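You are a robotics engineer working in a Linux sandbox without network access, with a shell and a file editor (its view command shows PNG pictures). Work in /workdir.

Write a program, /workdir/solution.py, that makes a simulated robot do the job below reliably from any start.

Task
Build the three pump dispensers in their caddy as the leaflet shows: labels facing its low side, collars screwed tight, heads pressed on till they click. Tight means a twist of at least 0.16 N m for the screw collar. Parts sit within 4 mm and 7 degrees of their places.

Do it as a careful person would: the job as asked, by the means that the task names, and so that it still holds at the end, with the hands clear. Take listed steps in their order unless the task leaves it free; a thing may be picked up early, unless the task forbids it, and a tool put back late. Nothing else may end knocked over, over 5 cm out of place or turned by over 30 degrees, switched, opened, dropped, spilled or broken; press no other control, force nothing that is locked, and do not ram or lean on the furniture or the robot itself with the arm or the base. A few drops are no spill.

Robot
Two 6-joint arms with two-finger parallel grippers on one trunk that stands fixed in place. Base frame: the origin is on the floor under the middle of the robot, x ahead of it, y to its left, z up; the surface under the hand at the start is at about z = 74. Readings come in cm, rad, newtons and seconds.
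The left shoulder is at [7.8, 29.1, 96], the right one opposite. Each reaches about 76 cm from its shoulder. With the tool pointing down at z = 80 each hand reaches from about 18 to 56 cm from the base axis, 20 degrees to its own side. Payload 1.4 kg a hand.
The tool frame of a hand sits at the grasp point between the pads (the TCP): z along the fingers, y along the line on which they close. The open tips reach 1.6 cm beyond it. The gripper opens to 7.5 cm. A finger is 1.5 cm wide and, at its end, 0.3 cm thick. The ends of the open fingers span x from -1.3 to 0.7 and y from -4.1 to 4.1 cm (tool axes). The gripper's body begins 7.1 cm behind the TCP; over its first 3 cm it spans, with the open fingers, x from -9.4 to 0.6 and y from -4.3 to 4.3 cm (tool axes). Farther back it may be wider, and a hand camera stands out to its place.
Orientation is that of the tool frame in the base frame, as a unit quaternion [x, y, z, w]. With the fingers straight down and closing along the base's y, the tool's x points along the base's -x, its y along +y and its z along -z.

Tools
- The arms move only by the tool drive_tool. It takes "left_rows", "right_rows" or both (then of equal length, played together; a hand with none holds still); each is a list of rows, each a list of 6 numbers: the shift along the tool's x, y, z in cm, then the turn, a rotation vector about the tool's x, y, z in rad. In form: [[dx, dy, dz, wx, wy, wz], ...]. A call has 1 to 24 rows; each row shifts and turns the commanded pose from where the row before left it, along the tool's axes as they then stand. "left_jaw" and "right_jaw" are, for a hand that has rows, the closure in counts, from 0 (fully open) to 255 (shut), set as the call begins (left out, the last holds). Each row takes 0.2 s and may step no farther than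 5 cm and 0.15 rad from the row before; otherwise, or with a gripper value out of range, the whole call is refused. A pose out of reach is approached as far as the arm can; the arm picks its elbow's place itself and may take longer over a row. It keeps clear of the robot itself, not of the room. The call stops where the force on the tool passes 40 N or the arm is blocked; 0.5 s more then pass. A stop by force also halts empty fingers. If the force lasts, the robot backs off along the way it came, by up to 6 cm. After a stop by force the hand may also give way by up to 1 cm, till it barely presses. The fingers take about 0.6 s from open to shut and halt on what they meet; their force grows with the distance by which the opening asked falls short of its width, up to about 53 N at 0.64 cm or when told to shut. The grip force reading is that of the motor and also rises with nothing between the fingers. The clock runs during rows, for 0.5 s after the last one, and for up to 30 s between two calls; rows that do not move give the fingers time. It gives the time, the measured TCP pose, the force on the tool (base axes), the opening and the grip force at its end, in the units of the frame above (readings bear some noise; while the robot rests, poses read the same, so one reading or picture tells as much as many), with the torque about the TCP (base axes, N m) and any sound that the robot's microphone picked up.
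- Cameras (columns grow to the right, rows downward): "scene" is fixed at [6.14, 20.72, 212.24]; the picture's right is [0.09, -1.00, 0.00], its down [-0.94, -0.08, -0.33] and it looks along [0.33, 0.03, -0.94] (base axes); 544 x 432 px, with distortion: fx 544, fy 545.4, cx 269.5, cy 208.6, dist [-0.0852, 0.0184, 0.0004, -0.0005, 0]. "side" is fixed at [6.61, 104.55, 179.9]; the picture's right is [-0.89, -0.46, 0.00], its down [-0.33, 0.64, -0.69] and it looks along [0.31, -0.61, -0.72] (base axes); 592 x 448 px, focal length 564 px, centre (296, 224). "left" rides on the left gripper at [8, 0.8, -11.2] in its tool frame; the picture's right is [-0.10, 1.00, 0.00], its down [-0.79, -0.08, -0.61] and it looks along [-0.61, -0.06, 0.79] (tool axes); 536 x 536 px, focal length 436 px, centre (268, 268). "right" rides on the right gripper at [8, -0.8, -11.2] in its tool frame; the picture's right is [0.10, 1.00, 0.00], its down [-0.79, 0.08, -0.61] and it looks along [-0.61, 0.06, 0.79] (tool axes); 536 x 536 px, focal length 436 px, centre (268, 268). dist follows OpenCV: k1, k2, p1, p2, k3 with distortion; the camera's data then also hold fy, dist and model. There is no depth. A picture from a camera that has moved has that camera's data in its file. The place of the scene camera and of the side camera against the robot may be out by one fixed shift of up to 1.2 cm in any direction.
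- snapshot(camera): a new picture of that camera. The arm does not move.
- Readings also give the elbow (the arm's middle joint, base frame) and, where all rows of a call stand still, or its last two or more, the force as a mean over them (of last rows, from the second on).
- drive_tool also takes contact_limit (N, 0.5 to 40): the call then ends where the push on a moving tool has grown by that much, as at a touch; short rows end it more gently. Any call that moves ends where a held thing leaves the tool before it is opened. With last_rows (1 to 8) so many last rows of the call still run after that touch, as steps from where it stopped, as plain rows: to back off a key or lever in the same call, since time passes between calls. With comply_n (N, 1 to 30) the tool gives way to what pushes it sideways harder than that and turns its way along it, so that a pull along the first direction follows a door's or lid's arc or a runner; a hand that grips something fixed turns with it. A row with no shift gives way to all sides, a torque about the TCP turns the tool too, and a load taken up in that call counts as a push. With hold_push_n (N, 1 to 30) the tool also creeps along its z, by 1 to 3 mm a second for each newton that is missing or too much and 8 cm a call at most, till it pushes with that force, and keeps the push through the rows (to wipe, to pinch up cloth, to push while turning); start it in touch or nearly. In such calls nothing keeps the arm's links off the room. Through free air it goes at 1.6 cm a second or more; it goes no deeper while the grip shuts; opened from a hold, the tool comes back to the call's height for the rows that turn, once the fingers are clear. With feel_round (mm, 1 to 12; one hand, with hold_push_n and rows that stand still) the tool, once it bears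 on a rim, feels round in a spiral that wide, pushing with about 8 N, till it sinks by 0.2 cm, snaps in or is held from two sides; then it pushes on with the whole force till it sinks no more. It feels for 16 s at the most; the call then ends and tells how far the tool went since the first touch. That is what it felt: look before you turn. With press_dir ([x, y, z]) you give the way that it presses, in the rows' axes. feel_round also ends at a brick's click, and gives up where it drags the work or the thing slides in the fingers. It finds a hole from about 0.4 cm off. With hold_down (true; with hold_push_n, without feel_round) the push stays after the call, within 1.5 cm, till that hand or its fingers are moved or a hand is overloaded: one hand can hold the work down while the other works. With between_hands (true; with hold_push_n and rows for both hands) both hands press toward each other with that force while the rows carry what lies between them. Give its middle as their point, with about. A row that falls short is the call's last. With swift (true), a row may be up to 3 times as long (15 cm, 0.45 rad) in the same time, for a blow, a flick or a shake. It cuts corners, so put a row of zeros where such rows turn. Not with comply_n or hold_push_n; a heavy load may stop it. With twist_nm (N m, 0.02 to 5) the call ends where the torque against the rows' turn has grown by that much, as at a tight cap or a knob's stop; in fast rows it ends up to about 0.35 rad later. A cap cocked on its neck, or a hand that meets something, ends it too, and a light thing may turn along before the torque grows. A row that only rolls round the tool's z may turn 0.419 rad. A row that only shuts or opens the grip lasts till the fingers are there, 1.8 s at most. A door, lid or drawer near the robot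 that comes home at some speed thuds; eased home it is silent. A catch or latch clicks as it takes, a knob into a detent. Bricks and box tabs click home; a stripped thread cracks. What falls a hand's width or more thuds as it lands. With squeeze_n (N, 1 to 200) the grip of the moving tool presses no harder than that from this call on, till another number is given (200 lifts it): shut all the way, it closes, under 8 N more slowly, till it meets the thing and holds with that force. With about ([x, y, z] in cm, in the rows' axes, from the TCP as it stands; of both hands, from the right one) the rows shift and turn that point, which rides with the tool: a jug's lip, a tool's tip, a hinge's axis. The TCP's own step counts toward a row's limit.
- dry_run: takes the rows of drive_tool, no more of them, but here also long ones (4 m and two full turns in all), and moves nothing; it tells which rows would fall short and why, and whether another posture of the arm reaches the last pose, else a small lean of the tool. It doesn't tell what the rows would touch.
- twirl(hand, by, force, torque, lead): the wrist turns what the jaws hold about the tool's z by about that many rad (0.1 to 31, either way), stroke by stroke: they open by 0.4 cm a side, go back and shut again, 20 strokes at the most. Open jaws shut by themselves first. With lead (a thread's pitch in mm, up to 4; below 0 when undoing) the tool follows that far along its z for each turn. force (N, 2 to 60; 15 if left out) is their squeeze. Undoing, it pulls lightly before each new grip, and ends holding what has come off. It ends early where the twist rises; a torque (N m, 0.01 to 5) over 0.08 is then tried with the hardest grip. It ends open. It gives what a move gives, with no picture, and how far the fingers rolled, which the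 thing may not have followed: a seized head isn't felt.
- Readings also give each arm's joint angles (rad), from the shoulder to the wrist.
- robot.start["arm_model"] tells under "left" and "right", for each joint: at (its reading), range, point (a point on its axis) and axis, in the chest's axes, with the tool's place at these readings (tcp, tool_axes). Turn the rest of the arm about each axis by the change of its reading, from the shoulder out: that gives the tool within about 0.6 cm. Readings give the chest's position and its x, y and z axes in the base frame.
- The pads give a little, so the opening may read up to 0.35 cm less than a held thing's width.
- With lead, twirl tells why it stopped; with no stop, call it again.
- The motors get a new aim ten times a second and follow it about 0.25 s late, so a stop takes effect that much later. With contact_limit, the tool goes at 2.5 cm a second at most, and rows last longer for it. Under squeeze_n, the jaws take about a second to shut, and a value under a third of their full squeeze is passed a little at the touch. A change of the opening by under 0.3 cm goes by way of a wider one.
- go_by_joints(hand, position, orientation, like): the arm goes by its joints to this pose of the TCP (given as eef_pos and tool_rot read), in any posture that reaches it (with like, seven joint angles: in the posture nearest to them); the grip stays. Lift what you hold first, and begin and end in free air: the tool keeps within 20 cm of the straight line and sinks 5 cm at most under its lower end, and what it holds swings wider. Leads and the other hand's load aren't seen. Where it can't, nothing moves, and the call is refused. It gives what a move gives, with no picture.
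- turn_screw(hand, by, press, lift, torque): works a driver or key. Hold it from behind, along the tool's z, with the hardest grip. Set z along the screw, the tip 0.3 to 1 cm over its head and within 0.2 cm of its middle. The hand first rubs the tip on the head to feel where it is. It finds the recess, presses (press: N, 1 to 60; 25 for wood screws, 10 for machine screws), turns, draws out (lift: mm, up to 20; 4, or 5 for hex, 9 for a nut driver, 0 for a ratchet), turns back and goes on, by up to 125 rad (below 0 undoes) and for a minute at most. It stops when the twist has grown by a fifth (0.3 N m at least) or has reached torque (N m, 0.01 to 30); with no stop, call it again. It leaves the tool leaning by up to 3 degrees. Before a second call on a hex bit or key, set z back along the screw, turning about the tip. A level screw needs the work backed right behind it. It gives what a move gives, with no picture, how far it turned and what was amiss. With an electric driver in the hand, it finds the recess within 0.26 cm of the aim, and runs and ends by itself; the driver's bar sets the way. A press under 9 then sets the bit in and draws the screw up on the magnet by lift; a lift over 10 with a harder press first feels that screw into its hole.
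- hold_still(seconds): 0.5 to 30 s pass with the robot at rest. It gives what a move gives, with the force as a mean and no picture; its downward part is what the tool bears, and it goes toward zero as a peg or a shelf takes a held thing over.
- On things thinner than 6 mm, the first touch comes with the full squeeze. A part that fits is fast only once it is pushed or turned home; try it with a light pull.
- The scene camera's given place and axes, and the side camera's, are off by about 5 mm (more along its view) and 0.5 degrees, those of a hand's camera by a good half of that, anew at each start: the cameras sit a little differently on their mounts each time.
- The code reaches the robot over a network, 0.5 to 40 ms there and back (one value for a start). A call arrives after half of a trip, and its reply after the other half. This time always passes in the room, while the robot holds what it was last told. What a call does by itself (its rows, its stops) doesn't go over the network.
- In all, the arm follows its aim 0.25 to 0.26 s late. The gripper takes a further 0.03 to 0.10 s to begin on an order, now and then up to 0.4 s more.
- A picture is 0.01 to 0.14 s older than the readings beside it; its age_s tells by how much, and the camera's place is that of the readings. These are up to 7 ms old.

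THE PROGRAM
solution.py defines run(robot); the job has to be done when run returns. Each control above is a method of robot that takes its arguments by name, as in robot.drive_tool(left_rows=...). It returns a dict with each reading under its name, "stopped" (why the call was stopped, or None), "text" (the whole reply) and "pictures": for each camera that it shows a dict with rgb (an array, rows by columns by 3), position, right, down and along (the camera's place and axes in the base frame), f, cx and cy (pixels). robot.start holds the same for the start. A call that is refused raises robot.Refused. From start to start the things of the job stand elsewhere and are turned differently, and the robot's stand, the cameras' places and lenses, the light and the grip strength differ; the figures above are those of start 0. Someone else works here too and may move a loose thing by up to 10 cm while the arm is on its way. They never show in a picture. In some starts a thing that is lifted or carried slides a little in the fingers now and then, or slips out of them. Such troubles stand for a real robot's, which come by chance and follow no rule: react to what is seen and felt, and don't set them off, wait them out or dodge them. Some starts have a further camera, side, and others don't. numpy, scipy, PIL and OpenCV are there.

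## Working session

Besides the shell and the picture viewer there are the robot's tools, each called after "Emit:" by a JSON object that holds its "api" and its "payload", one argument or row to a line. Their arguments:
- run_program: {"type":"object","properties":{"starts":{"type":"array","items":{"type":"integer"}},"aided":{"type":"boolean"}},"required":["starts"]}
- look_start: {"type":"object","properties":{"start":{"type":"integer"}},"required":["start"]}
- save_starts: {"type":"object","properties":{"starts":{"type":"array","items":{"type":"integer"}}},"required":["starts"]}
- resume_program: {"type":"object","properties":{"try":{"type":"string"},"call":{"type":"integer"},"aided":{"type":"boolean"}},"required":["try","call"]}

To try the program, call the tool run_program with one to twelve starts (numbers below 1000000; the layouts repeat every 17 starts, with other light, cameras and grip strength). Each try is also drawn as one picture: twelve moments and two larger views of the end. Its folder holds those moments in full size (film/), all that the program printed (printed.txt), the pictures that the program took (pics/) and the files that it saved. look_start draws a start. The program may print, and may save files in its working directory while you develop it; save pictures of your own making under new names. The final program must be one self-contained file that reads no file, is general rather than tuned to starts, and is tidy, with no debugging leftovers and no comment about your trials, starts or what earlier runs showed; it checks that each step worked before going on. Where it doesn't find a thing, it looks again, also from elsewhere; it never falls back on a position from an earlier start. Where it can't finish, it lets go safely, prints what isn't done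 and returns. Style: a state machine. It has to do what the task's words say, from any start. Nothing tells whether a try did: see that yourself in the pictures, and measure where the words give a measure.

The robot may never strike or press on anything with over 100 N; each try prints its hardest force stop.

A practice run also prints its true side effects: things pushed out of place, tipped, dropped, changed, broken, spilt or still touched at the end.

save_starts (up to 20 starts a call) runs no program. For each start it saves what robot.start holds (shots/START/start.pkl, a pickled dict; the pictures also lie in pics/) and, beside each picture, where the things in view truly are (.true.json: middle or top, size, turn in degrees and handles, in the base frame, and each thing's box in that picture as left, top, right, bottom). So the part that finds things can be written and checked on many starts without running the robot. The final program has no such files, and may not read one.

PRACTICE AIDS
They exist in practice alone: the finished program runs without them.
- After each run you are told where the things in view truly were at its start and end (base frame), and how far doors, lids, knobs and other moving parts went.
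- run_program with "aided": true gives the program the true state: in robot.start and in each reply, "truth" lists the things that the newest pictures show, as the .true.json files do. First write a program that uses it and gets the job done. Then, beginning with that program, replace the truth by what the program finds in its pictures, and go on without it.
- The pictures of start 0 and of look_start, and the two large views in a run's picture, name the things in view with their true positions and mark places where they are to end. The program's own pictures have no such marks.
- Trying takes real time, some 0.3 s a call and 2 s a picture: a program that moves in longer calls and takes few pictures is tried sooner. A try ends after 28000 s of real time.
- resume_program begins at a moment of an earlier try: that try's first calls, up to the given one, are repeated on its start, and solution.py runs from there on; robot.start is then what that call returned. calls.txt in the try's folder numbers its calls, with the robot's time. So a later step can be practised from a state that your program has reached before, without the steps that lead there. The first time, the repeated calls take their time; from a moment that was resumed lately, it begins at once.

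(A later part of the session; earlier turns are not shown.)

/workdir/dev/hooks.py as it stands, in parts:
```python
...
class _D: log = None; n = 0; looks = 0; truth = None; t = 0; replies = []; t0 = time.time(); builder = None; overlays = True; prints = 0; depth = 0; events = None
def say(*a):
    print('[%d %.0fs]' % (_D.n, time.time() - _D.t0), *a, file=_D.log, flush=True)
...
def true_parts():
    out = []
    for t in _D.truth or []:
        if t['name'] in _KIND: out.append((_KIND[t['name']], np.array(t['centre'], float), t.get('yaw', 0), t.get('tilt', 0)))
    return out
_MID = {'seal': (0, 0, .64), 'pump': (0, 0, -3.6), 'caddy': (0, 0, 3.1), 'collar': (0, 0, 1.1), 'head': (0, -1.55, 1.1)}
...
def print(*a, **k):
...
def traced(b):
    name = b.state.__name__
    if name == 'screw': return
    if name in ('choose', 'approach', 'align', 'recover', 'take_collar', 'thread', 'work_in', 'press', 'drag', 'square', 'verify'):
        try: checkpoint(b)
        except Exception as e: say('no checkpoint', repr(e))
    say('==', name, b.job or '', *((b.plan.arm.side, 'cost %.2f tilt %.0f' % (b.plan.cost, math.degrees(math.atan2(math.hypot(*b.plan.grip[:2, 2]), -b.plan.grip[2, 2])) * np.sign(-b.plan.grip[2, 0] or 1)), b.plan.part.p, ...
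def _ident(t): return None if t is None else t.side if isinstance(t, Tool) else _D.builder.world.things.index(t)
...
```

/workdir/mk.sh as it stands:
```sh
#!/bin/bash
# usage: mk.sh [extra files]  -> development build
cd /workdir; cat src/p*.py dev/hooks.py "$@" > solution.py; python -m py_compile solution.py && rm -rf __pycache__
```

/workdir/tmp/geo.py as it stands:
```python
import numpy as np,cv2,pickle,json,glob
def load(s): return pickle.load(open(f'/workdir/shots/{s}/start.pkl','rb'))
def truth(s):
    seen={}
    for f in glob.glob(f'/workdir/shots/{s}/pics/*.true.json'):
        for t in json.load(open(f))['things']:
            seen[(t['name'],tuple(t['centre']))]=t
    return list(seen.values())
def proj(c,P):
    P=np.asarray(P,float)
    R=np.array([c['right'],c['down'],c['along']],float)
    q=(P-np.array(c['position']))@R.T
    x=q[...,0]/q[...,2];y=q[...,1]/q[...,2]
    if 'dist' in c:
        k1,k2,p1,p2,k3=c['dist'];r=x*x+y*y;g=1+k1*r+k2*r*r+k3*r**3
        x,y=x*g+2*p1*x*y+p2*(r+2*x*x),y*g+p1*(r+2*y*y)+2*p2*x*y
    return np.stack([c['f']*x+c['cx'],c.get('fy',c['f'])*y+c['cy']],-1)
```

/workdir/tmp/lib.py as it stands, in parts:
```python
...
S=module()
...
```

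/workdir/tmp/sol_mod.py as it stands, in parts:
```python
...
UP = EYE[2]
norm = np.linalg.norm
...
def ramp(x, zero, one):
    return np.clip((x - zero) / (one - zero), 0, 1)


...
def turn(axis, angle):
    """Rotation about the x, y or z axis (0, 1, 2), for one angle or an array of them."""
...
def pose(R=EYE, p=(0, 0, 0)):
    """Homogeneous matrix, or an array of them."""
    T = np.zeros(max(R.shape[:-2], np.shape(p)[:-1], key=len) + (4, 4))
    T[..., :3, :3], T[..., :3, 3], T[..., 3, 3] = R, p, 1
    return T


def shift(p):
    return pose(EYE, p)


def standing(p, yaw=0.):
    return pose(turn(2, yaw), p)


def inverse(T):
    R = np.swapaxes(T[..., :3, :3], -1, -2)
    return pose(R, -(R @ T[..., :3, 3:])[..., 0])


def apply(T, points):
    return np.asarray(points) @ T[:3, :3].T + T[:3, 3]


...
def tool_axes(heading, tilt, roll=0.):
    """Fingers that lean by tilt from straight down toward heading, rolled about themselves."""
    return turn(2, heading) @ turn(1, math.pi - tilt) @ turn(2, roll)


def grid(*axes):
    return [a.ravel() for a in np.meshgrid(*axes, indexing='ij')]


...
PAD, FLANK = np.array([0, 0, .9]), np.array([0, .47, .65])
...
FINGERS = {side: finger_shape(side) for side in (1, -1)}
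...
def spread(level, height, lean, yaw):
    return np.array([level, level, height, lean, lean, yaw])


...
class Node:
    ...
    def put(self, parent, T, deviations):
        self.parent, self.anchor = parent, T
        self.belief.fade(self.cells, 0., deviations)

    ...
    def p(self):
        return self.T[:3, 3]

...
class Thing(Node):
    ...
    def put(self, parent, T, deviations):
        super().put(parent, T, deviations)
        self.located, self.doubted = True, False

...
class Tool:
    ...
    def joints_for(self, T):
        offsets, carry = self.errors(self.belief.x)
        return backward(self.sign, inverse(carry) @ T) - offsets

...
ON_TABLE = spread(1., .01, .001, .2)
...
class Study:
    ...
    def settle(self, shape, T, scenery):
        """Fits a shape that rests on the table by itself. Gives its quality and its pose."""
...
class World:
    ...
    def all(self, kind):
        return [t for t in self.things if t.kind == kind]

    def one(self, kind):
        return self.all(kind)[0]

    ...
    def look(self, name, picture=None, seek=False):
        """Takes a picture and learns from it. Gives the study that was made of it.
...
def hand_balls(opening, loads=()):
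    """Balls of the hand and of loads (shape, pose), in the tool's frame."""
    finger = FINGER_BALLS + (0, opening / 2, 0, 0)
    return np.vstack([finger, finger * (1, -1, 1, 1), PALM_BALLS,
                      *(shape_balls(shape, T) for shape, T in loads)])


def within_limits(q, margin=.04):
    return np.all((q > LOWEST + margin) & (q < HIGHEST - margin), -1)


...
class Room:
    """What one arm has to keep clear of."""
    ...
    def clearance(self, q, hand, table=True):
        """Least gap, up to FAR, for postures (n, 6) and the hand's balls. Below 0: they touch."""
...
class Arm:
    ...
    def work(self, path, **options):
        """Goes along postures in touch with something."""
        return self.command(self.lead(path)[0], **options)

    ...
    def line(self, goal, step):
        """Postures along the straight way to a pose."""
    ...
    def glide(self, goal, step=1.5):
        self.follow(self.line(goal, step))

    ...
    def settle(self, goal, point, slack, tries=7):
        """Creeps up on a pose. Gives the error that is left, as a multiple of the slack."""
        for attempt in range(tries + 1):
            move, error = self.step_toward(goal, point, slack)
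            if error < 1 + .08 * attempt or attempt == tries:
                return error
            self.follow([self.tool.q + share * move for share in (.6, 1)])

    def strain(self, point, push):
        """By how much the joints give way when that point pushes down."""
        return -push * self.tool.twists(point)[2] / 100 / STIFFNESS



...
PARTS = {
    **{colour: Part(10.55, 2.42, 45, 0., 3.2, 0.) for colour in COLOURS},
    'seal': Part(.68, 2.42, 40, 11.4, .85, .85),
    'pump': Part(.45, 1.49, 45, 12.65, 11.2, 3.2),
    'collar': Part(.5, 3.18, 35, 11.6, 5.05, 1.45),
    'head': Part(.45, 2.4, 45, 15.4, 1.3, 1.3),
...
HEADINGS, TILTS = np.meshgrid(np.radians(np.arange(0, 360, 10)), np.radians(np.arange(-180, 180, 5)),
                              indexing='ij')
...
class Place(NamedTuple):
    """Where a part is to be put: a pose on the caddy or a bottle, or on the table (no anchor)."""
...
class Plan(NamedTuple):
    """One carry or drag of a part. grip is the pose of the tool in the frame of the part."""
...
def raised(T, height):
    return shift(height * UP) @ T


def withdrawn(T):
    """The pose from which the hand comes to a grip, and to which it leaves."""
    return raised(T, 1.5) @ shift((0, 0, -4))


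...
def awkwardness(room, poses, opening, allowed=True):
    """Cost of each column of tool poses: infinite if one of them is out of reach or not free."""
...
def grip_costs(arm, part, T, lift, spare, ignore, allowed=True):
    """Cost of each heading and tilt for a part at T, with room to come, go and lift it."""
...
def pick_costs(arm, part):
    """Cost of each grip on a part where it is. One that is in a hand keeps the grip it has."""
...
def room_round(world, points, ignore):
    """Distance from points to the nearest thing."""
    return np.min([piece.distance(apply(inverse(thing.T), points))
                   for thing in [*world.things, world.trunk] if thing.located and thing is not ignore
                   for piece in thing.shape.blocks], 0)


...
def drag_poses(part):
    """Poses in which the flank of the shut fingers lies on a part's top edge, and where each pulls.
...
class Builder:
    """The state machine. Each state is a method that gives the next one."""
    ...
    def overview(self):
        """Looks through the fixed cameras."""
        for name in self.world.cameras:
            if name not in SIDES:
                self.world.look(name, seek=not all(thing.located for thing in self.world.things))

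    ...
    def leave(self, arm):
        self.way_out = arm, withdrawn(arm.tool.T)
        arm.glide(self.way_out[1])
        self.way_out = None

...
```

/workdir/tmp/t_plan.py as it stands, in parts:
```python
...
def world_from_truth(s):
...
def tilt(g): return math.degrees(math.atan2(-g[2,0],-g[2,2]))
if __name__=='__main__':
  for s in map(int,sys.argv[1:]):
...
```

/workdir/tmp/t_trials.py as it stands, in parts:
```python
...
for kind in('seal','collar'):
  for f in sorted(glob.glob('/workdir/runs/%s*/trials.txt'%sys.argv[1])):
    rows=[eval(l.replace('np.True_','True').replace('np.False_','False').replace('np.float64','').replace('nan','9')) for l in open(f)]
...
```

View /workdir/start0/pics/000_side.png

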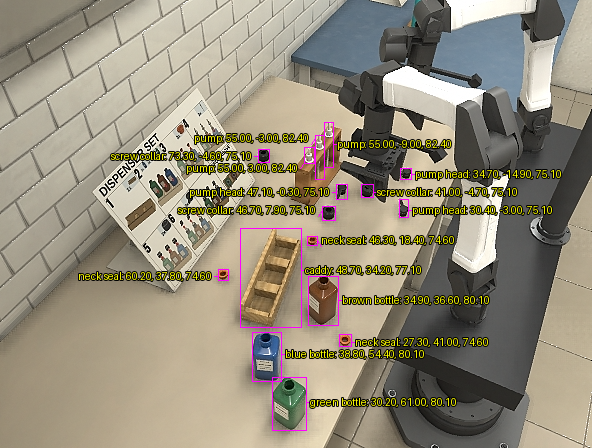

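```bash
cd /workdir/tmp; export OMP_NUM_THREADS=1 OPENBLAS_NUM_THREADS=1; cat > t_dr.py <<'E'
from t_plan import *
def case(s,kind,xy):
    b=world_from_truth(s);w=b.world
    t=min(w.all(kind),key=lambda t:np.linalg.norm(t.p[:2]-xy) if t.located else 2)
    t.put(None,t.T if t.located else S.standing((*xy,74)),S.ON_TABLE*.1)
    gone=S.COLOURS+(('seal','pump','collar') if kind!='seal' else ())+(kind,)
    for o in w.things:
        if o is not t and o.kind in gone:o.located=False
    return b,w,t
CASES=((16,'collar',(67.5,-1.6),1),(0,'collar',(73.3,-4.6),1),(14,'head',(75.67,-10.62),1),(6,'seal',(39.6,92.9),0),(15,'head',(57.28,14),0),(2,'collar',(59.4,1.4),1))
if __name__=='__main__':
  for s,kind,xy,side in CASES:
    b,w,t=case(s,kind,xy);a=b.arms[side]
    st,ways=S.drag_poses(t);room=S.Room(a,[t],False)
    q=a.tool.joints_for(st);ok=S.within_limits(q,.06);st,ways,q=st[ok],ways[ok],q[ok]
    hand=S.hand_balls(0);hand[:,3]-=S.ramp(hand[:,2],-4,-1)
    g=room.clearance(q,hand);gw=room.clearance(a.tool.joints_for(S.withdrawn(st)),hand)
    d=np.round(np.degrees(np.arctan2(ways[:,1],ways[:,0]))%360/20)*20
    print(s,t.p,'rack',w.one('rack').p,[round(S.pick_costs(x,t).min(),1) for x in b.arms])
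    for v in np.unique(d):
        m=np.flatnonzero(d==v);k=m[g[m].argmax()]
        if g[k]<0: continue
        mv=[l*ways[k] for l in (5,8,12)]
        print('  dir',v,len(m),'best %.2f wd %.2f'%(g[k],gw[k]),'tilt %.0f'%np.degrees(np.arccos(-st[k,2,2])),q[k],'ends',np.array([room.clearance(a.tool.joints_for(S.shift(x)@st[k:k+1]),hand)[0] for x in mv]),'onward',np.array([min(S.grip_costs(y,t,S.shift(x)@t.T,2.5,2.4,[t]).min() for y in b.arms) for x in mv]))
E
python t_dr.py
```

```text
16 [67.5 -1.6 74. ] rack [55.  2. 74.] [np.float64(inf), np.float64(inf)]
  dir 120.0 41 best 1.28 wd -0.18 tilt 48 [ 0.41  1.38  0.65  0.28  1.48 -0.47] ends [-2.33 -2.35 -1.76] onward [inf inf inf]
  dir 140.0 54 best 2.33 wd 0.55 tilt 48 [ 0.4   1.41  0.59  0.33  1.35 -0.8 ] ends [-1.26 -1.84 -2.23] onward [inf inf inf]
  dir 160.0 72 best 2.55 wd 1.64 tilt 48 [ 0.37  1.54  0.31  0.52  1.2  -0.95] ends [-1.62 -1.84 -2.23] onward [inf inf inf]
  dir 180.0 87 best 1.93 wd 1.08 tilt 40 [0.33 1.46 0.55 0.45 1.44 1.85] ends [-1.23 -1.97 -2.2 ] onward [inf inf inf]
  dir 200.0 75 best 1.05 wd -1.77 tilt 52 [ 0.36  1.37  0.75  0.24  1.05 -1.66] ends [-2.83 -2.06 -2.12] onward [inf inf inf]
  dir 220.0 81 best 1.18 wd -1.24 tilt 52 [ 0.33  1.54  0.38  0.54  0.91 -1.85] ends [-1.88 -2.15 -1.61] onward [inf inf inf]
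  dir 240.0 83 best 0.79 wd -2.29 tilt 64 [ 0.35  1.32  1.12 -0.4   1.41  1.33] ends [-1.19 -0.23  0.25] onward [ inf 1.13 0.79]
  dir 260.0 62 best 0.52 wd -1.84 tilt 60 [ 0.36  1.29  1.07 -0.26  1.43  1.12] ends [-1.5  -0.95  0.91] onward [ inf 0.88 0.26]
  dir 280.0 48 best 0.66 wd -2.19 tilt 60 [ 0.38  1.27  1.08 -0.25  1.44  0.93] ends [-2.15 -2.22  1.12] onward [ inf 0.84 0.46]
  dir 300.0 34 best 0.08 wd -0.94 tilt 52 [0.42 1.3  0.86 0.08 1.49 0.34] ends [-1.91  0.84  0.16] onward [2.52 2.93  inf]
0 [73.3 -4.6 74. ] rack [55. -3. 74.] [np.float64(inf), np.float64(inf)]
  dir 120.0 17 best 0.69 wd -0.16 tilt 60 [ 0.42  1.6   0.36  0.15  1.78 -0.67] ends [-0.17 -6.   -6.  ] onward [inf inf  1.]
  dir 140.0 22 best 1.02 wd 2.05 tilt 60 [ 0.36  1.5   0.6   0.    1.43 -1.08] ends [ 0.26 -2.25 -3.38] onward [inf inf inf]
  dir 160.0 27 best 1.19 wd 2.90 tilt 60 [ 0.32  1.53  0.52  0.07  1.24 -1.19] ends [ 0.44 -2.31 -3.38] onward [inf inf inf]
  dir 180.0 17 best 1.07 wd 1.65 tilt 56 [ 0.39  1.59  0.4   0.18  1.46 -1.47] ends [-0.84 -2.73 -2.38] onward [inf inf inf]
  dir 200.0 16 best 1.26 wd 0.69 tilt 56 [0.38 1.6  0.38 0.22 1.88 1.62] ends [ 0.2  -2.44 -3.34] onward [inf inf inf]
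  dir 220.0 17 best 1.09 wd -0.77 tilt 56 [0.34 1.59 0.41 0.17 1.7  1.5 ] ends [-0.14 -0.99 -1.97] onward [inf inf inf]
  dir 240.0 27 best 1.23 wd -1.49 tilt 60 [0.41 1.54 0.49 0.1  1.92 1.22] ends [ 1.22  0.75 -1.71] onward [ inf 0.64 0.28]
  dir 260.0 22 best 1.04 wd -1.03 tilt 60 [0.37 1.5  0.6  0.01 1.74 1.1 ] ends [ 1.58  1.13 -1.54] onward [ inf 1.53 0.46]
  dir 280.0 18 best 1.31 wd -1.08 tilt 60 [0.29 1.63 0.33 0.15 1.37 0.89] ends [ 1.45 -1.02 -0.29] onward [inf inf inf]
14 [ 75.67 -10.62  74.  ] rack [55. -8. 74.] [np.float64(inf), np.float64(inf)]
  dir 120.0 18 best 0.92 wd 2.86 tilt 60 [ 0.33  1.62  0.35  0.13  1.71 -0.92] ends [ 0.97  0.72 -0.98] onward [inf inf inf]
  dir 140.0 19 best 0.98 wd 3.89 tilt 60 [ 0.26  1.52  0.55  0.04  1.34 -1.13] ends [ 0.93 -0.2  -3.28] onward [inf inf inf]
  dir 160.0 25 best 1.35 wd 4.75 tilt 60 [ 0.22  1.62  0.33  0.19  1.16 -1.25] ends [ 1.14 -0.3  -3.28] onward [inf inf inf]
  dir 180.0 15 best 1.03 wd 3.48 tilt 56 [ 0.28  1.58  0.43  0.17  1.37 -1.53] ends [ 1.1  -1.76 -2.63] onward [ inf 1.01  inf]
  dir 200.0 17 best 1.06 wd 2.70 tilt 56 [0.27 1.58 0.43 0.18 1.79 1.55] ends [ 1.06 -0.59 -2.17] onward [ inf 0.93 1.33]
  dir 220.0 18 best 0.61 wd 2.80 tilt 60 [0.32 1.57 0.46 0.12 1.99 1.47] ends [ 0.61 -0.27 -1.66] onward [ inf 0.52 0.41]
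  dir 240.0 24 best 1.01 wd 0.91 tilt 60 [0.29 1.53 0.54 0.05 1.82 1.15] ends [1.04 1.6  0.07] onward [ inf 1.29 0.5 ]
  dir 260.0 20 best 1.05 wd 0.04 tilt 60 [0.21 1.6  0.4  0.1  1.45 0.93] ends [ 1.83  0.93 -0.28] onward [inf inf inf]
  dir 280.0 16 best 0.72 wd 1.01 tilt 64 [0.18 1.65 0.34 0.06 1.26 0.84] ends [-6. -6. -6.] onward [inf inf inf]
6 [39.6 92.9 74. ] rack [50. 17. 74.] [np.float64(inf), np.float64(inf)]
  dir 160.0 21 best 1.02 wd 4.52 tilt 60 [-1.17  1.57  0.48  0.07  1.32  0.84] ends [1.02 1.02 1.02] onward [inf inf inf]
  dir 180.0 30 best 1.86 wd 5.36 tilt 60 [-1.18  1.61  0.42  0.09  1.31  1.03] ends [1.86 1.86 1.86] onward [ inf 1.91 0.46]
  dir 200.0 40 best 1.87 wd 5.61 tilt 56 [-1.13  1.51  0.61  0.14  1.08 -1.98] ends [ 1.87  1.87 -6.  ] onward [1.12 0.33 0.16]
  dir 220.0 28 best 1.87 wd 5.61 tilt 56 [-1.09  1.46  0.73  0.02  1.25 -1.84] ends [1.87 1.87 1.87] onward [0.71 0.24 0.16]
  dir 240.0 30 best 1.87 wd 5.61 tilt 56 [-1.17  1.56  0.54  0.07  1.48  1.52] ends [1.87 1.87 1.87] onward [0.47 0.16 0.16]
  dir 260.0 25 best 1.87 wd 5.61 tilt 56 [-1.13  1.48  0.7  -0.01  1.66  1.64] ends [1.87 1.87 1.87] onward [0.51 0.16 0.16]
  dir 280.0 40 best 1.87 wd 5.61 tilt 56 [-1.05  1.48  0.68  0.07  2.01  1.9 ] ends [1.87 1.87 1.87] onward [0.94 0.33 0.16]
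  dir 300.0 31 best 1.86 wd 5.36 tilt 60 [-1.    1.55  0.56 -0.    1.77 -1.1 ] ends [1.86 1.86 1.86] onward [ inf 1.09 0.34]
  dir 320.0 22 best 1.42 wd 4.68 tilt 64 [-0.96  1.65  0.4   0.02  1.96 -1.01] ends [1.42 1.42 1.42] onward [inf inf inf]
15 [57.28 14.   74.  ] rack [50.  7. 74.] [np.float64(inf), np.float64(inf)]
  dir 0.0 15 best 0.21 wd -6.00 tilt 36 [ 0.18  1.43  0.37  1.33  0.94 -1.16] ends [-6. -6. -6.] onward [0.38  inf  inf]
  dir 20.0 53 best 1.37 wd 2.68 tilt 56 [ 0.08  1.36  0.69  0.99  0.6  -0.64] ends [-6. -6. -6.] onward [0.34  inf  inf]
  dir 40.0 82 best 1.34 wd -6.00 tilt 40 [ 0.14  1.51  0.28  1.23  0.88 -0.38] ends [-6. -6. -6.] onward [0.34 0.31  inf]
  dir 60.0 107 best 1.93 wd 2.91 tilt 40 [0.13 1.28 0.78 0.84 0.91 0.02] ends [ 0. -6. -6.] onward [0.36 0.3   inf]
  dir 80.0 139 best 1.65 wd 2.65 tilt 56 [0.06 1.14 1.26 0.21 0.71 0.49] ends [-0.62 -0.82 -1.89] onward [0.37 0.35  inf]
  dir 100.0 169 best 1.19 wd 2.67 tilt 52 [0.07 1.14 1.21 0.31 0.77 0.46] ends [-0.   -0.52 -1.82] onward [0.55 0.36  inf]
  dir 120.0 229 best 1.02 wd -0.11 tilt 64 [0.02 1.2  1.28 0.02 0.58 0.76] ends [-2.16 -2.28 -2.28] onward [ inf 0.89 0.29]
  dir 140.0 362 best 0.74 wd 3.33 tilt 20 [0.16 1.38 0.51 1.07 1.27 0.96] ends [0.95 1.55 1.89] onward [ inf 1.14 0.51]
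  dir 160.0 442 best 1.30 wd 3.01 tilt 8 [0.21 1.28 0.66 1.07 1.53 1.49] ends [-1.72 -1.73 -1.45] onward [ inf  inf 0.51]
  dir 180.0 395 best 1.03 wd 2.84 tilt 8 [0.21 1.21 0.8  0.99 1.55 1.66] ends [-2.03 -2.15 -2.46] onward [ inf  inf 0.78]
  dir 200.0 242 best 0.78 wd 2.56 tilt 12 [ 0.34  1.32  0.56  1.05  1.57 -0.81] ends [-2.26 -2.29 -2.38] onward [ inf  inf 0.64]
  dir 220.0 180 best 0.92 wd 2.60 tilt 12 [ 0.34  1.37  0.47  1.1   1.6  -0.64] ends [-1.74 -2.26 -2.38] onward [ inf  inf 0.73]
  dir 240.0 146 best 0.22 wd 2.25 tilt 16 [ 0.32  1.23  0.74  0.9   1.66 -0.29] ends [-1.61 -1.68 -2.46] onward [inf inf inf]
2 [59.4  1.4 74. ] rack [ 55. -18.  74.] [np.float64(2.3), np.float64(inf)]
  dir 100.0 49 best 0.75 wd 3.11 tilt 36 [0.59 1.33 0.62 0.65 1.9  0.1 ] ends [-6. -6. -6.] onward [inf inf inf]
  dir 120.0 71 best 1.29 wd 3.64 tilt 32 [ 0.56  1.43  0.4   0.79  1.76 -0.07] ends [-6. -6. -6.] onward [inf inf inf]
  dir 140.0 93 best 0.65 wd 3.24 tilt 36 [ 0.6   1.32  0.66  0.58  1.81 -0.45] ends [-1.31 -0.46 -0.87] onward [inf inf inf]
  dir 180.0 170 best 1.63 wd -0.70 tilt 44 [ 0.41  1.46  0.39  0.8   0.95 -1.22] ends [-2.16 -1.19 -1.26] onward [inf inf inf]
  dir 200.0 205 best 1.46 wd -0.38 tilt 40 [ 0.44  1.36  0.58  0.74  1.01 -1.62] ends [-2.33 -2.33 -0.46] onward [ inf  inf 0.36]
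  dir 220.0 210 best 1.14 wd 1.78 tilt 28 [0.49 1.4  0.48 0.78 1.63 1.33] ends [-1.51 -2.2  -2.2 ] onward [ inf  inf 1.99]
  dir 240.0 171 best 1.07 wd 3.69 tilt 32 [0.56 1.39 0.49 0.78 1.85 1.29] ends [-2.09 -2.09 -1.61] onward [inf inf inf]
  dir 260.0 118 best 1.25 wd 3.45 tilt 32 [0.54 1.36 0.56 0.68 1.66 0.76] ends [-0.68 -1.88 -1.95] onward [inf inf inf]
  dir 280.0 93 best 1.55 wd 2.86 tilt 32 [0.51 1.39 0.49 0.71 1.46 0.44] ends [-0.85 -1.32 -1.32] onward [inf inf inf]
  dir 300.0 72 best 1.54 wd 0.74 tilt 36 [0.45 1.45 0.4  0.75 1.23 0.3 ] ends [-6. -6. -6.] onward [inf inf inf]
  dir 320.0 51 best 0.49 wd -0.72 tilt 44 [0.44 1.2  0.96 0.31 1.16 0.14] ends [-1.93 -1.44 -6.  ] onward [inf inf inf]
```

```bash
cd /workdir; export OMP_NUM_THREADS=1 OPENBLAS_NUM_THREADS=1; cat > dev/x3.py <<'E'


# ---- experiment: ways to drag
def truth_of(t):
    c = apply(t.T, _MID.get(t.kind, (0, 0, 6.1)))
    return min([a for a in true_parts() if a[0] == t.kind], key=lambda a: norm(a[1] - c))[1:]
def note(*a):
    say('TRIAL', *a)
    with open('trials.txt', 'a') as f: f.write(repr(a) + '\n')
class X: k = 0; rng = None; info = None; push = 2.5
TIPS = np.vstack([FINGERS[s].pieces[0].points[:8] for s in (1, -1)])
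def poses_for(part, how, way):
    if how[0] == 'W':
        st, ways = drag_poses(part)
        ang = np.arccos(np.clip(ways @ way, -1, 1))
        return st[abs(ang - how[1]) < .15]
    top = apply(part.T, part.shape.middle * (1, 0, 1)); top[2] = apply(part.T, part.shape.points)[:, 2].max()
    R = tool_axes(*grid(HEADINGS[:, 0], np.radians(np.arange(8, 70, 6)), np.arange(-2., 2.1, .4)))
    pts = TIPS @ np.swapaxes(R, 1, 2); w = np.exp(-(pts[..., 2] - pts[..., 2].min(1)[:, None]) / .08)
    low = (pts * w[..., None]).sum(1) / w.sum(1)[:, None]
    return pose(R, top - way * (PARTS[part.kind].width / 2 - how[1]) - low)
def choose(self):
    X.rng = X.rng or np.random.default_rng(int(1e4 * abs(self.caddy.p[0])) % 1000); rng = X.rng
    self.overview()
    for _ in range(200):
        kind = ['collar', 'head', 'collar', 'head', 'seal'][rng.integers(5)]
        how = [('P', .4), ('W', 0), ('P', .4), ('W', .75)][X.k % 4]
        parts = [t for t in self.world.all(kind) if t.located and t.T[2, 2] > .99 and not t.doubted]
        if not parts: continue
        part = parts[rng.integers(len(parts))]; arm = self.arms[rng.integers(2)]
        way = turn(2, rng.uniform(0, 6.28))[:, 0]; move = 5 * way
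        if room_round(self.world, part.middle + np.linspace(0, 1.3, 8)[:, None] * move, part).min() < part.shape.radius + 2: continue
        if not 32 < (part.p + move)[0] < 62: continue
        st = poses_for(part, how, way)
        tilt = np.degrees(np.arccos(-st[:, 2, 2]))
        st = st[(tilt > 45) & (tilt < 63)] if rng.uniform() < .6 else st[tilt < 30]
        if not len(st): continue
        c = awkwardness(Room(arm, [part], False), [st, raised(st, 2), withdrawn(st), shift(move) @ st, shift(move / 2) @ st], 0)
        c = c + rng.uniform(0, 1, len(c))
        if c.min() > 2: continue
        T = st[c.argmin()]
        self.job = next(j for j in self.jobs if j.kind == kind)
        self.plan = Plan(c.min(), arm, part, inverse(part.T) @ T, Place(None, shift(move) @ part.T, 0.))
        X.k += 1; X.push = [2., 5.][rng.integers(2)]
        X.info = (kind, how, X.push, round(math.degrees(math.acos(-T[2, 2]))), round(float(way @ T[:3, 2]), 2), round(float(way @ T[:3, 0]), 2))
        return self.approach
    return None
Builder.choose = choose
def drag(self):
    _, arm, part, grip, place = self.plan
    tool, move = arm.tool, place.T[:3, 3] - part.p
    self.way_out = arm, withdrawn(part.T @ grip)
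    for height, slack in ((1, .2),):
        arm.glide(raised(part.T @ grip, height))
        arm.settle(raised(part.T @ grip, height), PAD, spread(slack, .4, .06, .1), 3)
        self.world.look(arm.side)
    p0 = truth_of(part)[0]; start = part.T @ grip; way = move / 5; side = np.cross(UP, way)
    arm.work([*arm.line(start, .4), tool.joints_for(start) + arm.strain(apply(start, PAD), X.push)])
    t0 = apply(tool.T, PAD); e = t0 - apply(start, PAD)
    pull = tool.joints_for(shift(np.linspace(0, 1, 12)[:, None] * move) @ start)
    arm.work(pull + arm.strain(apply(start, PAD), X.push))
    t1 = apply(tool.T, PAD)
    part.put(None, shift((t1 - t0) * (1, 1, 0)) @ part.T, ON_TABLE)
    self.world.tumbled.add(part.kind)
    self.leave(arm)
    self.world.look(arm.side)
    p1, _, tilt = truth_of(part)
    f = lambda v: np.round([v @ way, v @ side, v[2]], 2).tolist()
    note(*X.info, 'touch', f(e), 'finger', f(t1 - t0), 'part', f(p1 - p0), 'tilt', tilt)
    return self.choose
Builder.drag = drag
def stop_at(b): return b.setbacks >= 10 or _D.n > 230
E
./mk.sh dev/x3.py
```

```text
(no output)
```

Emit:
{"api": "run_program", "payload": {
  "starts": [1,3,5,9,10,12],
  "aided": true
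}}

```text
start 1: the program ran to its end; ended at 472 s after 231 calls; force stops 0; side effects: none; picture: runs/016_start1/film.png
truly, at the start (base frame, cm): caddy middle [37.5, 29.2, 77.1], turned 178.0 degrees; green bottle middle [42.6, 60.2, 80.1], turned -75.0 degrees; neck seal middle [36.3, 40.5, 74.6], turned 134.0 degrees; pump middle [50.0, -7.0, 82.4], turned -90.0 degrees; brown bottle middle [56.4, 35.5, 80.1], turned 94.0 degrees; neck seal middle [33.5, 12.7, 74.6], turned 144.0 degrees; pump middle [50.0, -13.0, 82.4], turned -90.0 degrees; blue bottle middle [44.4, 45.3, 80.1], turned 42.0 degrees; neck seal middle [24.5, 7.9, 74.6], turned 170.0 degrees; pump middle [50.0, -19.0, 82.4], turned -90.0 degrees; screw collar middle [56.4, 17.3, 75.1], turned 77.0 degrees; pump head middle [43.7, 2.5, 75.1], turned 123.0 degrees; screw collar middle [25.2, -6.1, 75.1], turned 161.0 degrees; pump head middle [25.3, -17.8, 75.1], turned -175.0 degrees; screw collar middle [40.5, 11.4, 75.1], turned -94.0 degrees; pump head middle [39.8, -19.6, 75.1], turned 78.0 degrees
truly, at the end (base frame, cm): caddy middle [37.5, 29.2, 77.1], turned 178.0 degrees; green bottle middle [42.6, 60.2, 80.1], turned -75.0 degrees; neck seal middle [36.3, 40.5, 74.6], turned 132.0 degrees; pump middle [50.0, -7.0, 82.4], turned -90.0 degrees; brown bottle middle [56.4, 35.5, 80.1], turned 94.0 degrees; neck seal middle [33.5, 12.7, 74.6], turned 144.0 degrees; pump middle [50.0, -13.0, 82.4], turned -90.0 degrees; blue bottle middle [44.4, 45.3, 80.1], turned 42.0 degrees; neck seal middle [24.5, 7.9, 74.6], turned 170.0 degrees; pump middle [50.0, -19.0, 82.4], turned -90.0 degrees; screw collar middle [51.7, 15.0, 75.1], turned 97.0 degrees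; pump head middle [41.5, 5.0, 74.9], turned -136.0 degrees; screw collar middle [25.2, -6.1, 75.1], turned 161.0 degrees; pump head middle [25.3, -17.8, 75.1], turned -175.0 degrees; screw collar middle [43.5, 16.3, 75.1], turned -88.0 degrees; pump head middle [32.6, -20.4, 74.9], turned 24.0 degrees
('[231]', 'Not done: green bottle, brown bottle, blue bottle, seal of the green bottle, seal of the brown bottle, seal of the blue bottle, pump of the setbacks 0

start 3: the program ran to its end; ended at 476 s after 237 calls; force stops 1, the hardest at 40 N; side effects: none; picture: runs/016_start3/film.png
truly, at the start (base frame, cm): caddy middle [50.9, 15.8, 77.1], turned 80.0 degrees; green bottle middle [47.0, 50.6, 80.1], turned -33.0 degrees; neck seal middle [42.0, 31.1, 74.6], turned -104.0 degrees; pump middle [55.0, -12.0, 82.4], turned -90.0 degrees; brown bottle middle [36.8, 40.7, 80.1], turned 117.0 degrees; neck seal middle [56.7, 34.0, 74.6], turned 98.0 degrees; pump middle [55.0, -18.0, 82.4], turned -90.0 degrees; blue bottle middle [66.1, 47.5, 80.1], turned 113.0 degrees; neck seal middle [29.2, -3.7, 74.6], turned -63.0 degrees; pump middle [55.0, -24.0, 82.4], turned -90.0 degrees; screw collar middle [60.9, 14.9, 75.1], turned 97.0 degrees; pump head middle [33.1, -21.0, 75.1], turned 98.0 degrees; screw collar middle [46.4, -1.2, 75.1], turned -37.0 degrees; pump head middle [41.4, -13.5, 75.1], turned -146.0 degrees; screw collar middle [36.0, -39.2, 75.1], turned -133.0 degrees; pump head middle [32.4, 16.6, 75.1], turned -57.0 degrees
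truly, at the end (base frame, cm): caddy middle [50.9, 15.8, 77.1], turned 80.0 degrees; green bottle middle [47.0, 50.6, 80.1], turned -33.0 degrees; neck seal middle [42.0, 31.1, 74.6], turned -104.0 degrees; pump middle [55.0, -12.0, 82.4], turned -90.0 degrees; brown bottle middle [36.8, 40.7, 80.1], turned 117.0 degrees; neck seal middle [54.6, 34.1, 75.0], turned 90.0 degrees; pump middle [55.0, -18.0, 82.4], turned -90.0 degrees; blue bottle middle [66.1, 47.5, 80.1], turned 113.0 degrees; neck seal middle [32.7, -4.2, 74.6], turned -43.0 degrees; pump middle [55.0, -24.0, 82.4], turned -90.0 degrees; screw collar middle [60.9, 19.4, 75.1], turned 95.0 degrees; pump head middle [37.3, -22.6, 74.9], turned 145.0 degrees; screw collar middle [38.3, -2.3, 75.1], turned -41.0 degrees; pump head middle [40.0, -9.5, 74.9], turned 127.0 degrees; screw collar middle [33.9, -46.2, 75.1], turned -132.0 degrees; pump head middle [39.3, 12.7, 75.1], turned -58.0 degrees
('[237]', 'Not done: green bottle, brown bottle, blue bottle, seal of the green bottle, seal of the brown bottle, seal of the blue bottle, pump of the setbacks 0

start 5: the program ran to its end; ended at 542 s after 236 calls; force stops 0; side effects: none; picture: runs/016_start5/film.png
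truly, at the start (base frame, cm): caddy middle [45.9, 11.0, 77.1], turned -90.0 degrees; green bottle middle [49.2, 30.8, 80.1], turned 127.0 degrees; neck seal middle [31.3, 47.1, 74.6], turned -172.0 degrees; pump middle [55.0, -12.0, 82.4], turned -90.0 degrees; brown bottle middle [42.3, 54.4, 80.1], turned -13.0 degrees; neck seal middle [28.7, 13.7, 74.6], turned 56.0 degrees; pump middle [55.0, -18.0, 82.4], turned -90.0 degrees; blue bottle middle [51.3, 47.1, 80.1], turned -136.0 degrees; neck seal middle [31.6, 6.0, 74.6], turned 125.0 degrees; pump middle [55.0, -24.0, 82.4], turned -90.0 degrees; screw collar middle [34.3, 0.2, 75.1], turned 156.0 degrees; pump head middle [41.7, -21.7, 75.1], turned 37.0 degrees; screw collar middle [42.8, -14.5, 75.1], turned -41.0 degrees; pump head middle [36.3, -11.5, 75.1], turned -159.0 degrees; screw collar middle [59.3, 8.1, 75.1], turned -121.0 degrees; pump head middle [36.7, -33.4, 75.1], turned 75.0 degrees
truly, at the end (base frame, cm): caddy middle [45.9, 11.0, 77.1], turned -90.0 degrees; green bottle middle [49.2, 30.8, 80.1], turned 127.0 degrees; neck seal middle [31.3, 47.1, 74.6], turned -172.0 degrees; pump middle [55.0, -12.0, 82.4], turned -90.0 degrees; brown bottle middle [42.3, 54.4, 80.1], turned -13.0 degrees; neck seal middle [29.7, 14.3, 75.0], turned 90.0 degrees; pump middle [55.0, -18.0, 82.4], turned -90.0 degrees; blue bottle middle [51.3, 47.1, 80.1], turned -136.0 degrees; neck seal middle [31.6, 6.0, 74.6], turned 125.0 degrees; pump middle [55.0, -24.0, 82.4], turned -90.0 degrees; screw collar middle [34.3, 0.2, 75.1], turned 156.0 degrees; pump head middle [44.7, -25.0, 75.1], turned 42.0 degrees; screw collar middle [37.0, -12.5, 75.1], turned -40.0 degrees; pump head middle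 [36.3, -5.8, 75.1], turned -148.0 degrees; screw collar middle [57.2, 11.1, 75.1], turned -122.0 degrees; pump head middle [44.6, -33.7, 75.1], turned 63.0 degrees
('[236]', 'Not done: green bottle, brown bottle, blue bottle, seal of the green bottle, seal of the brown bottle, seal of the blue bottle, pump of the setbacks 0

start 9: the program ran to its end; ended at 479 s after 232 calls; force stops 0; side effects: none; picture: runs/016_start9/film.png
truly, at the start (base frame, cm): caddy middle [48.1, 23.0, 77.1], turned -178.0 degrees; green bottle middle [59.2, 51.4, 80.1], turned 21.0 degrees; neck seal middle [25.1, 34.2, 74.6], turned -9.0 degrees; pump middle [55.0, 3.0, 82.4], turned -90.0 degrees; brown bottle middle [43.0, 71.2, 80.1], turned 74.0 degrees; neck seal middle [34.4, 15.6, 74.6], turned 140.0 degrees; pump middle [55.0, -3.0, 82.4], turned -90.0 degrees; blue bottle middle [38.4, 54.7, 80.1], turned 95.0 degrees; neck seal middle [27.6, 39.9, 74.6], turned 59.0 degrees; pump middle [55.0, -9.0, 82.4], turned -90.0 degrees; screw collar middle [43.7, 15.3, 75.1], turned 6.0 degrees; pump head middle [35.3, 32.2, 75.1], turned 157.0 degrees; screw collar middle [46.2, -9.5, 75.1], turned -47.0 degrees; pump head middle [52.6, -21.3, 75.1], turned -44.0 degrees; screw collar middle [66.2, -16.1, 75.1], turned -152.0 degrees; pump head middle [35.2, -12.6, 75.1], turned 12.0 degrees
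truly, at the end (base frame, cm): caddy middle [48.1, 23.0, 77.1], turned -178.0 degrees; green bottle middle [59.2, 51.4, 80.1], turned 21.0 degrees; neck seal middle [25.1, 34.2, 74.6], turned -9.0 degrees; pump middle [55.0, 3.0, 82.4], turned -90.0 degrees; brown bottle middle [43.0, 71.2, 80.1], turned 74.0 degrees; neck seal middle [33.3, 9.2, 75.0], turned -135.0 degrees; pump middle [55.0, -3.0, 82.4], turned -90.0 degrees; blue bottle middle [38.4, 54.7, 80.1], turned 95.0 degrees; neck seal middle [33.5, 36.7, 74.6], turned 32.0 degrees; pump middle [55.0, -9.0, 82.4], turned -90.0 degrees; screw collar middle [43.7, 15.3, 75.1], turned 6.0 degrees; pump head middle [35.3, 32.2, 75.1], turned 157.0 degrees; screw collar middle [38.6, -8.7, 75.6], turned 45.0 degrees; pump head middle [52.1, -22.9, 74.9], turned -91.0 degrees; screw collar middle [66.2, -16.1, 75.1], turned -152.0 degrees; pump head middle [36.1, -21.2, 74.9], turned -108.0 degrees
('[232]', 'Not done: green bottle, brown bottle, blue bottle, seal of the green bottle, seal of the brown bottle, seal of the blue bottle, pump of the setbacks 0

start 10: the program ran to its end; ended at 556 s after 234 calls; force stops 0; side effects: pd collar1 on the floor; picture: runs/016_start10/film.png
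truly, at the start (base frame, cm): caddy middle [35.5, 35.9, 77.1], turned 91.0 degrees; green bottle middle [53.9, 71.3, 80.1], turned 178.0 degrees; neck seal middle [58.4, 43.7, 74.6], turned 19.0 degrees; pump middle [50.0, 3.0, 82.4], turned -90.0 degrees; brown bottle middle [31.8, 67.6, 80.1], turned 77.0 degrees; neck seal middle [24.3, 33.5, 74.6], turned -116.0 degrees; pump middle [50.0, -3.0, 82.4], turned -90.0 degrees; blue bottle middle [51.0, 59.5, 80.1], turned 174.0 degrees; neck seal middle [33.0, 7.7, 74.6], turned 150.0 degrees; pump middle [50.0, -9.0, 82.4], turned -90.0 degrees; screw collar middle [33.9, 18.9, 75.1], turned 57.0 degrees; pump head middle [54.2, 27.6, 75.1], turned 54.0 degrees; screw collar middle [40.4, -14.5, 75.1], turned -34.0 degrees; pump head middle [19.2, 30.8, 75.1], turned -8.0 degrees; screw collar middle [55.6, 20.2, 75.1], turned -175.0 degrees; pump head middle [41.0, 18.0, 75.1], turned 15.0 degrees
truly, at the end (base frame, cm): caddy middle [35.5, 35.9, 77.1], turned 91.0 degrees; green bottle middle [53.9, 71.3, 80.1], turned 178.0 degrees; neck seal middle [56.3, 46.5, 74.6], turned 159.0 degrees; pump middle [50.0, 3.0, 82.4], turned -90.0 degrees; brown bottle middle [31.8, 67.6, 80.1], turned 77.0 degrees; neck seal middle [24.3, 33.5, 74.6], turned -116.0 degrees; pump middle [50.0, -3.0, 82.4], turned -90.0 degrees; blue bottle middle [51.0, 59.5, 80.1], turned 174.0 degrees; neck seal middle [36.4, 7.8, 74.6], turned 55.0 degrees; pump middle [50.0, -9.0, 82.4], turned -90.0 degrees; screw collar middle [34.5, 14.6, 75.1], turned 65.0 degrees; pump head middle [54.2, 27.6, 75.1], turned 54.0 degrees; screw collar middle [-28.1, 83.3, 1.1], turned 140.0 degrees; pump head middle [19.2, 30.8, 75.1],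 turned -8.0 degrees; screw collar middle [56.5, 13.9, 75.1], turned -175.0 degrees; pump head middle [38.2, 10.0, 75.1], turned -12.0 degrees
('[234]', 'Not done: green bottle, brown bottle, blue bottle, seal of the green bottle, seal of the brown bottle, seal of the blue bottle, pump of the setbacks 2

start 12: the program ran to its end; ended at 528 s after 233 calls; force stops 0; side effects: pd collar2 on the floor; pd collar2 does not stay where it was left; picture: runs/016_start12/film.png
truly, at the start (base frame, cm): caddy middle [49.2, 22.8, 77.1], turned 112.0 degrees; green bottle middle [36.7, 31.0, 80.1], turned -171.0 degrees; neck seal middle [29.7, 32.0, 74.6], turned -146.0 degrees; pump middle [50.0, -7.0, 82.4], turned -90.0 degrees; brown bottle middle [40.7, 45.9, 80.1], turned -100.0 degrees; neck seal middle [43.3, 53.8, 74.6], turned -69.0 degrees; pump middle [50.0, -13.0, 82.4], turned -90.0 degrees; blue bottle middle [23.5, 38.6, 80.1], turned 111.0 degrees; neck seal middle [27.5, -4.2, 74.6], turned 51.0 degrees; pump middle [50.0, -19.0, 82.4], turned -90.0 degrees; screw collar middle [41.8, 7.0, 75.1], turned 90.0 degrees; pump head middle [37.4, 18.1, 75.1], turned 157.0 degrees; screw collar middle [21.6, -10.3, 75.1], turned -159.0 degrees; pump head middle [36.1, 2.4, 75.1], turned 87.0 degrees; screw collar middle [41.4, -3.6, 75.1], turned 83.0 degrees; pump head middle [29.2, 19.4, 75.1], turned 72.0 degrees
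truly, at the end (base frame, cm): caddy middle [49.2, 22.8, 77.1], turned 112.0 degrees; green bottle middle [36.7, 31.0, 80.1], turned -171.0 degrees; neck seal middle [29.7, 32.0, 74.6], turned -146.0 degrees; pump middle [50.0, -7.0, 82.4], turned -90.0 degrees; brown bottle middle [40.7, 45.9, 80.1], turned -100.0 degrees; neck seal middle [43.3, 53.8, 74.6], turned -69.0 degrees; pump middle [50.0, -13.0, 82.4], turned -90.0 degrees; blue bottle middle [23.5, 38.6, 80.1], turned 111.0 degrees; neck seal middle [29.9, -4.1, 74.6], turned 55.0 degrees; pump middle [50.0, -19.0, 82.4], turned -90.0 degrees; screw collar middle [39.1, 9.6, 75.1], turned 77.0 degrees; pump head middle [36.8, 14.8, 75.1], turned 157.0 degrees; screw collar middle [21.6, -10.3, 75.1], turned -159.0 degrees; pump head middle [36.1, 2.4, 75.1], turned 87.0 degrees; screw collar middle [33.0, -68.5, 2.8], turned 39.0 degrees; pump head middle [28.8, 19.4, 75.1], turned 77.0 degrees
('[233]', 'Not done: green bottle, brown bottle, blue bottle, seal of the green bottle, seal of the brown bottle, seal of the blue bottle, pump of the setbacks 0
```

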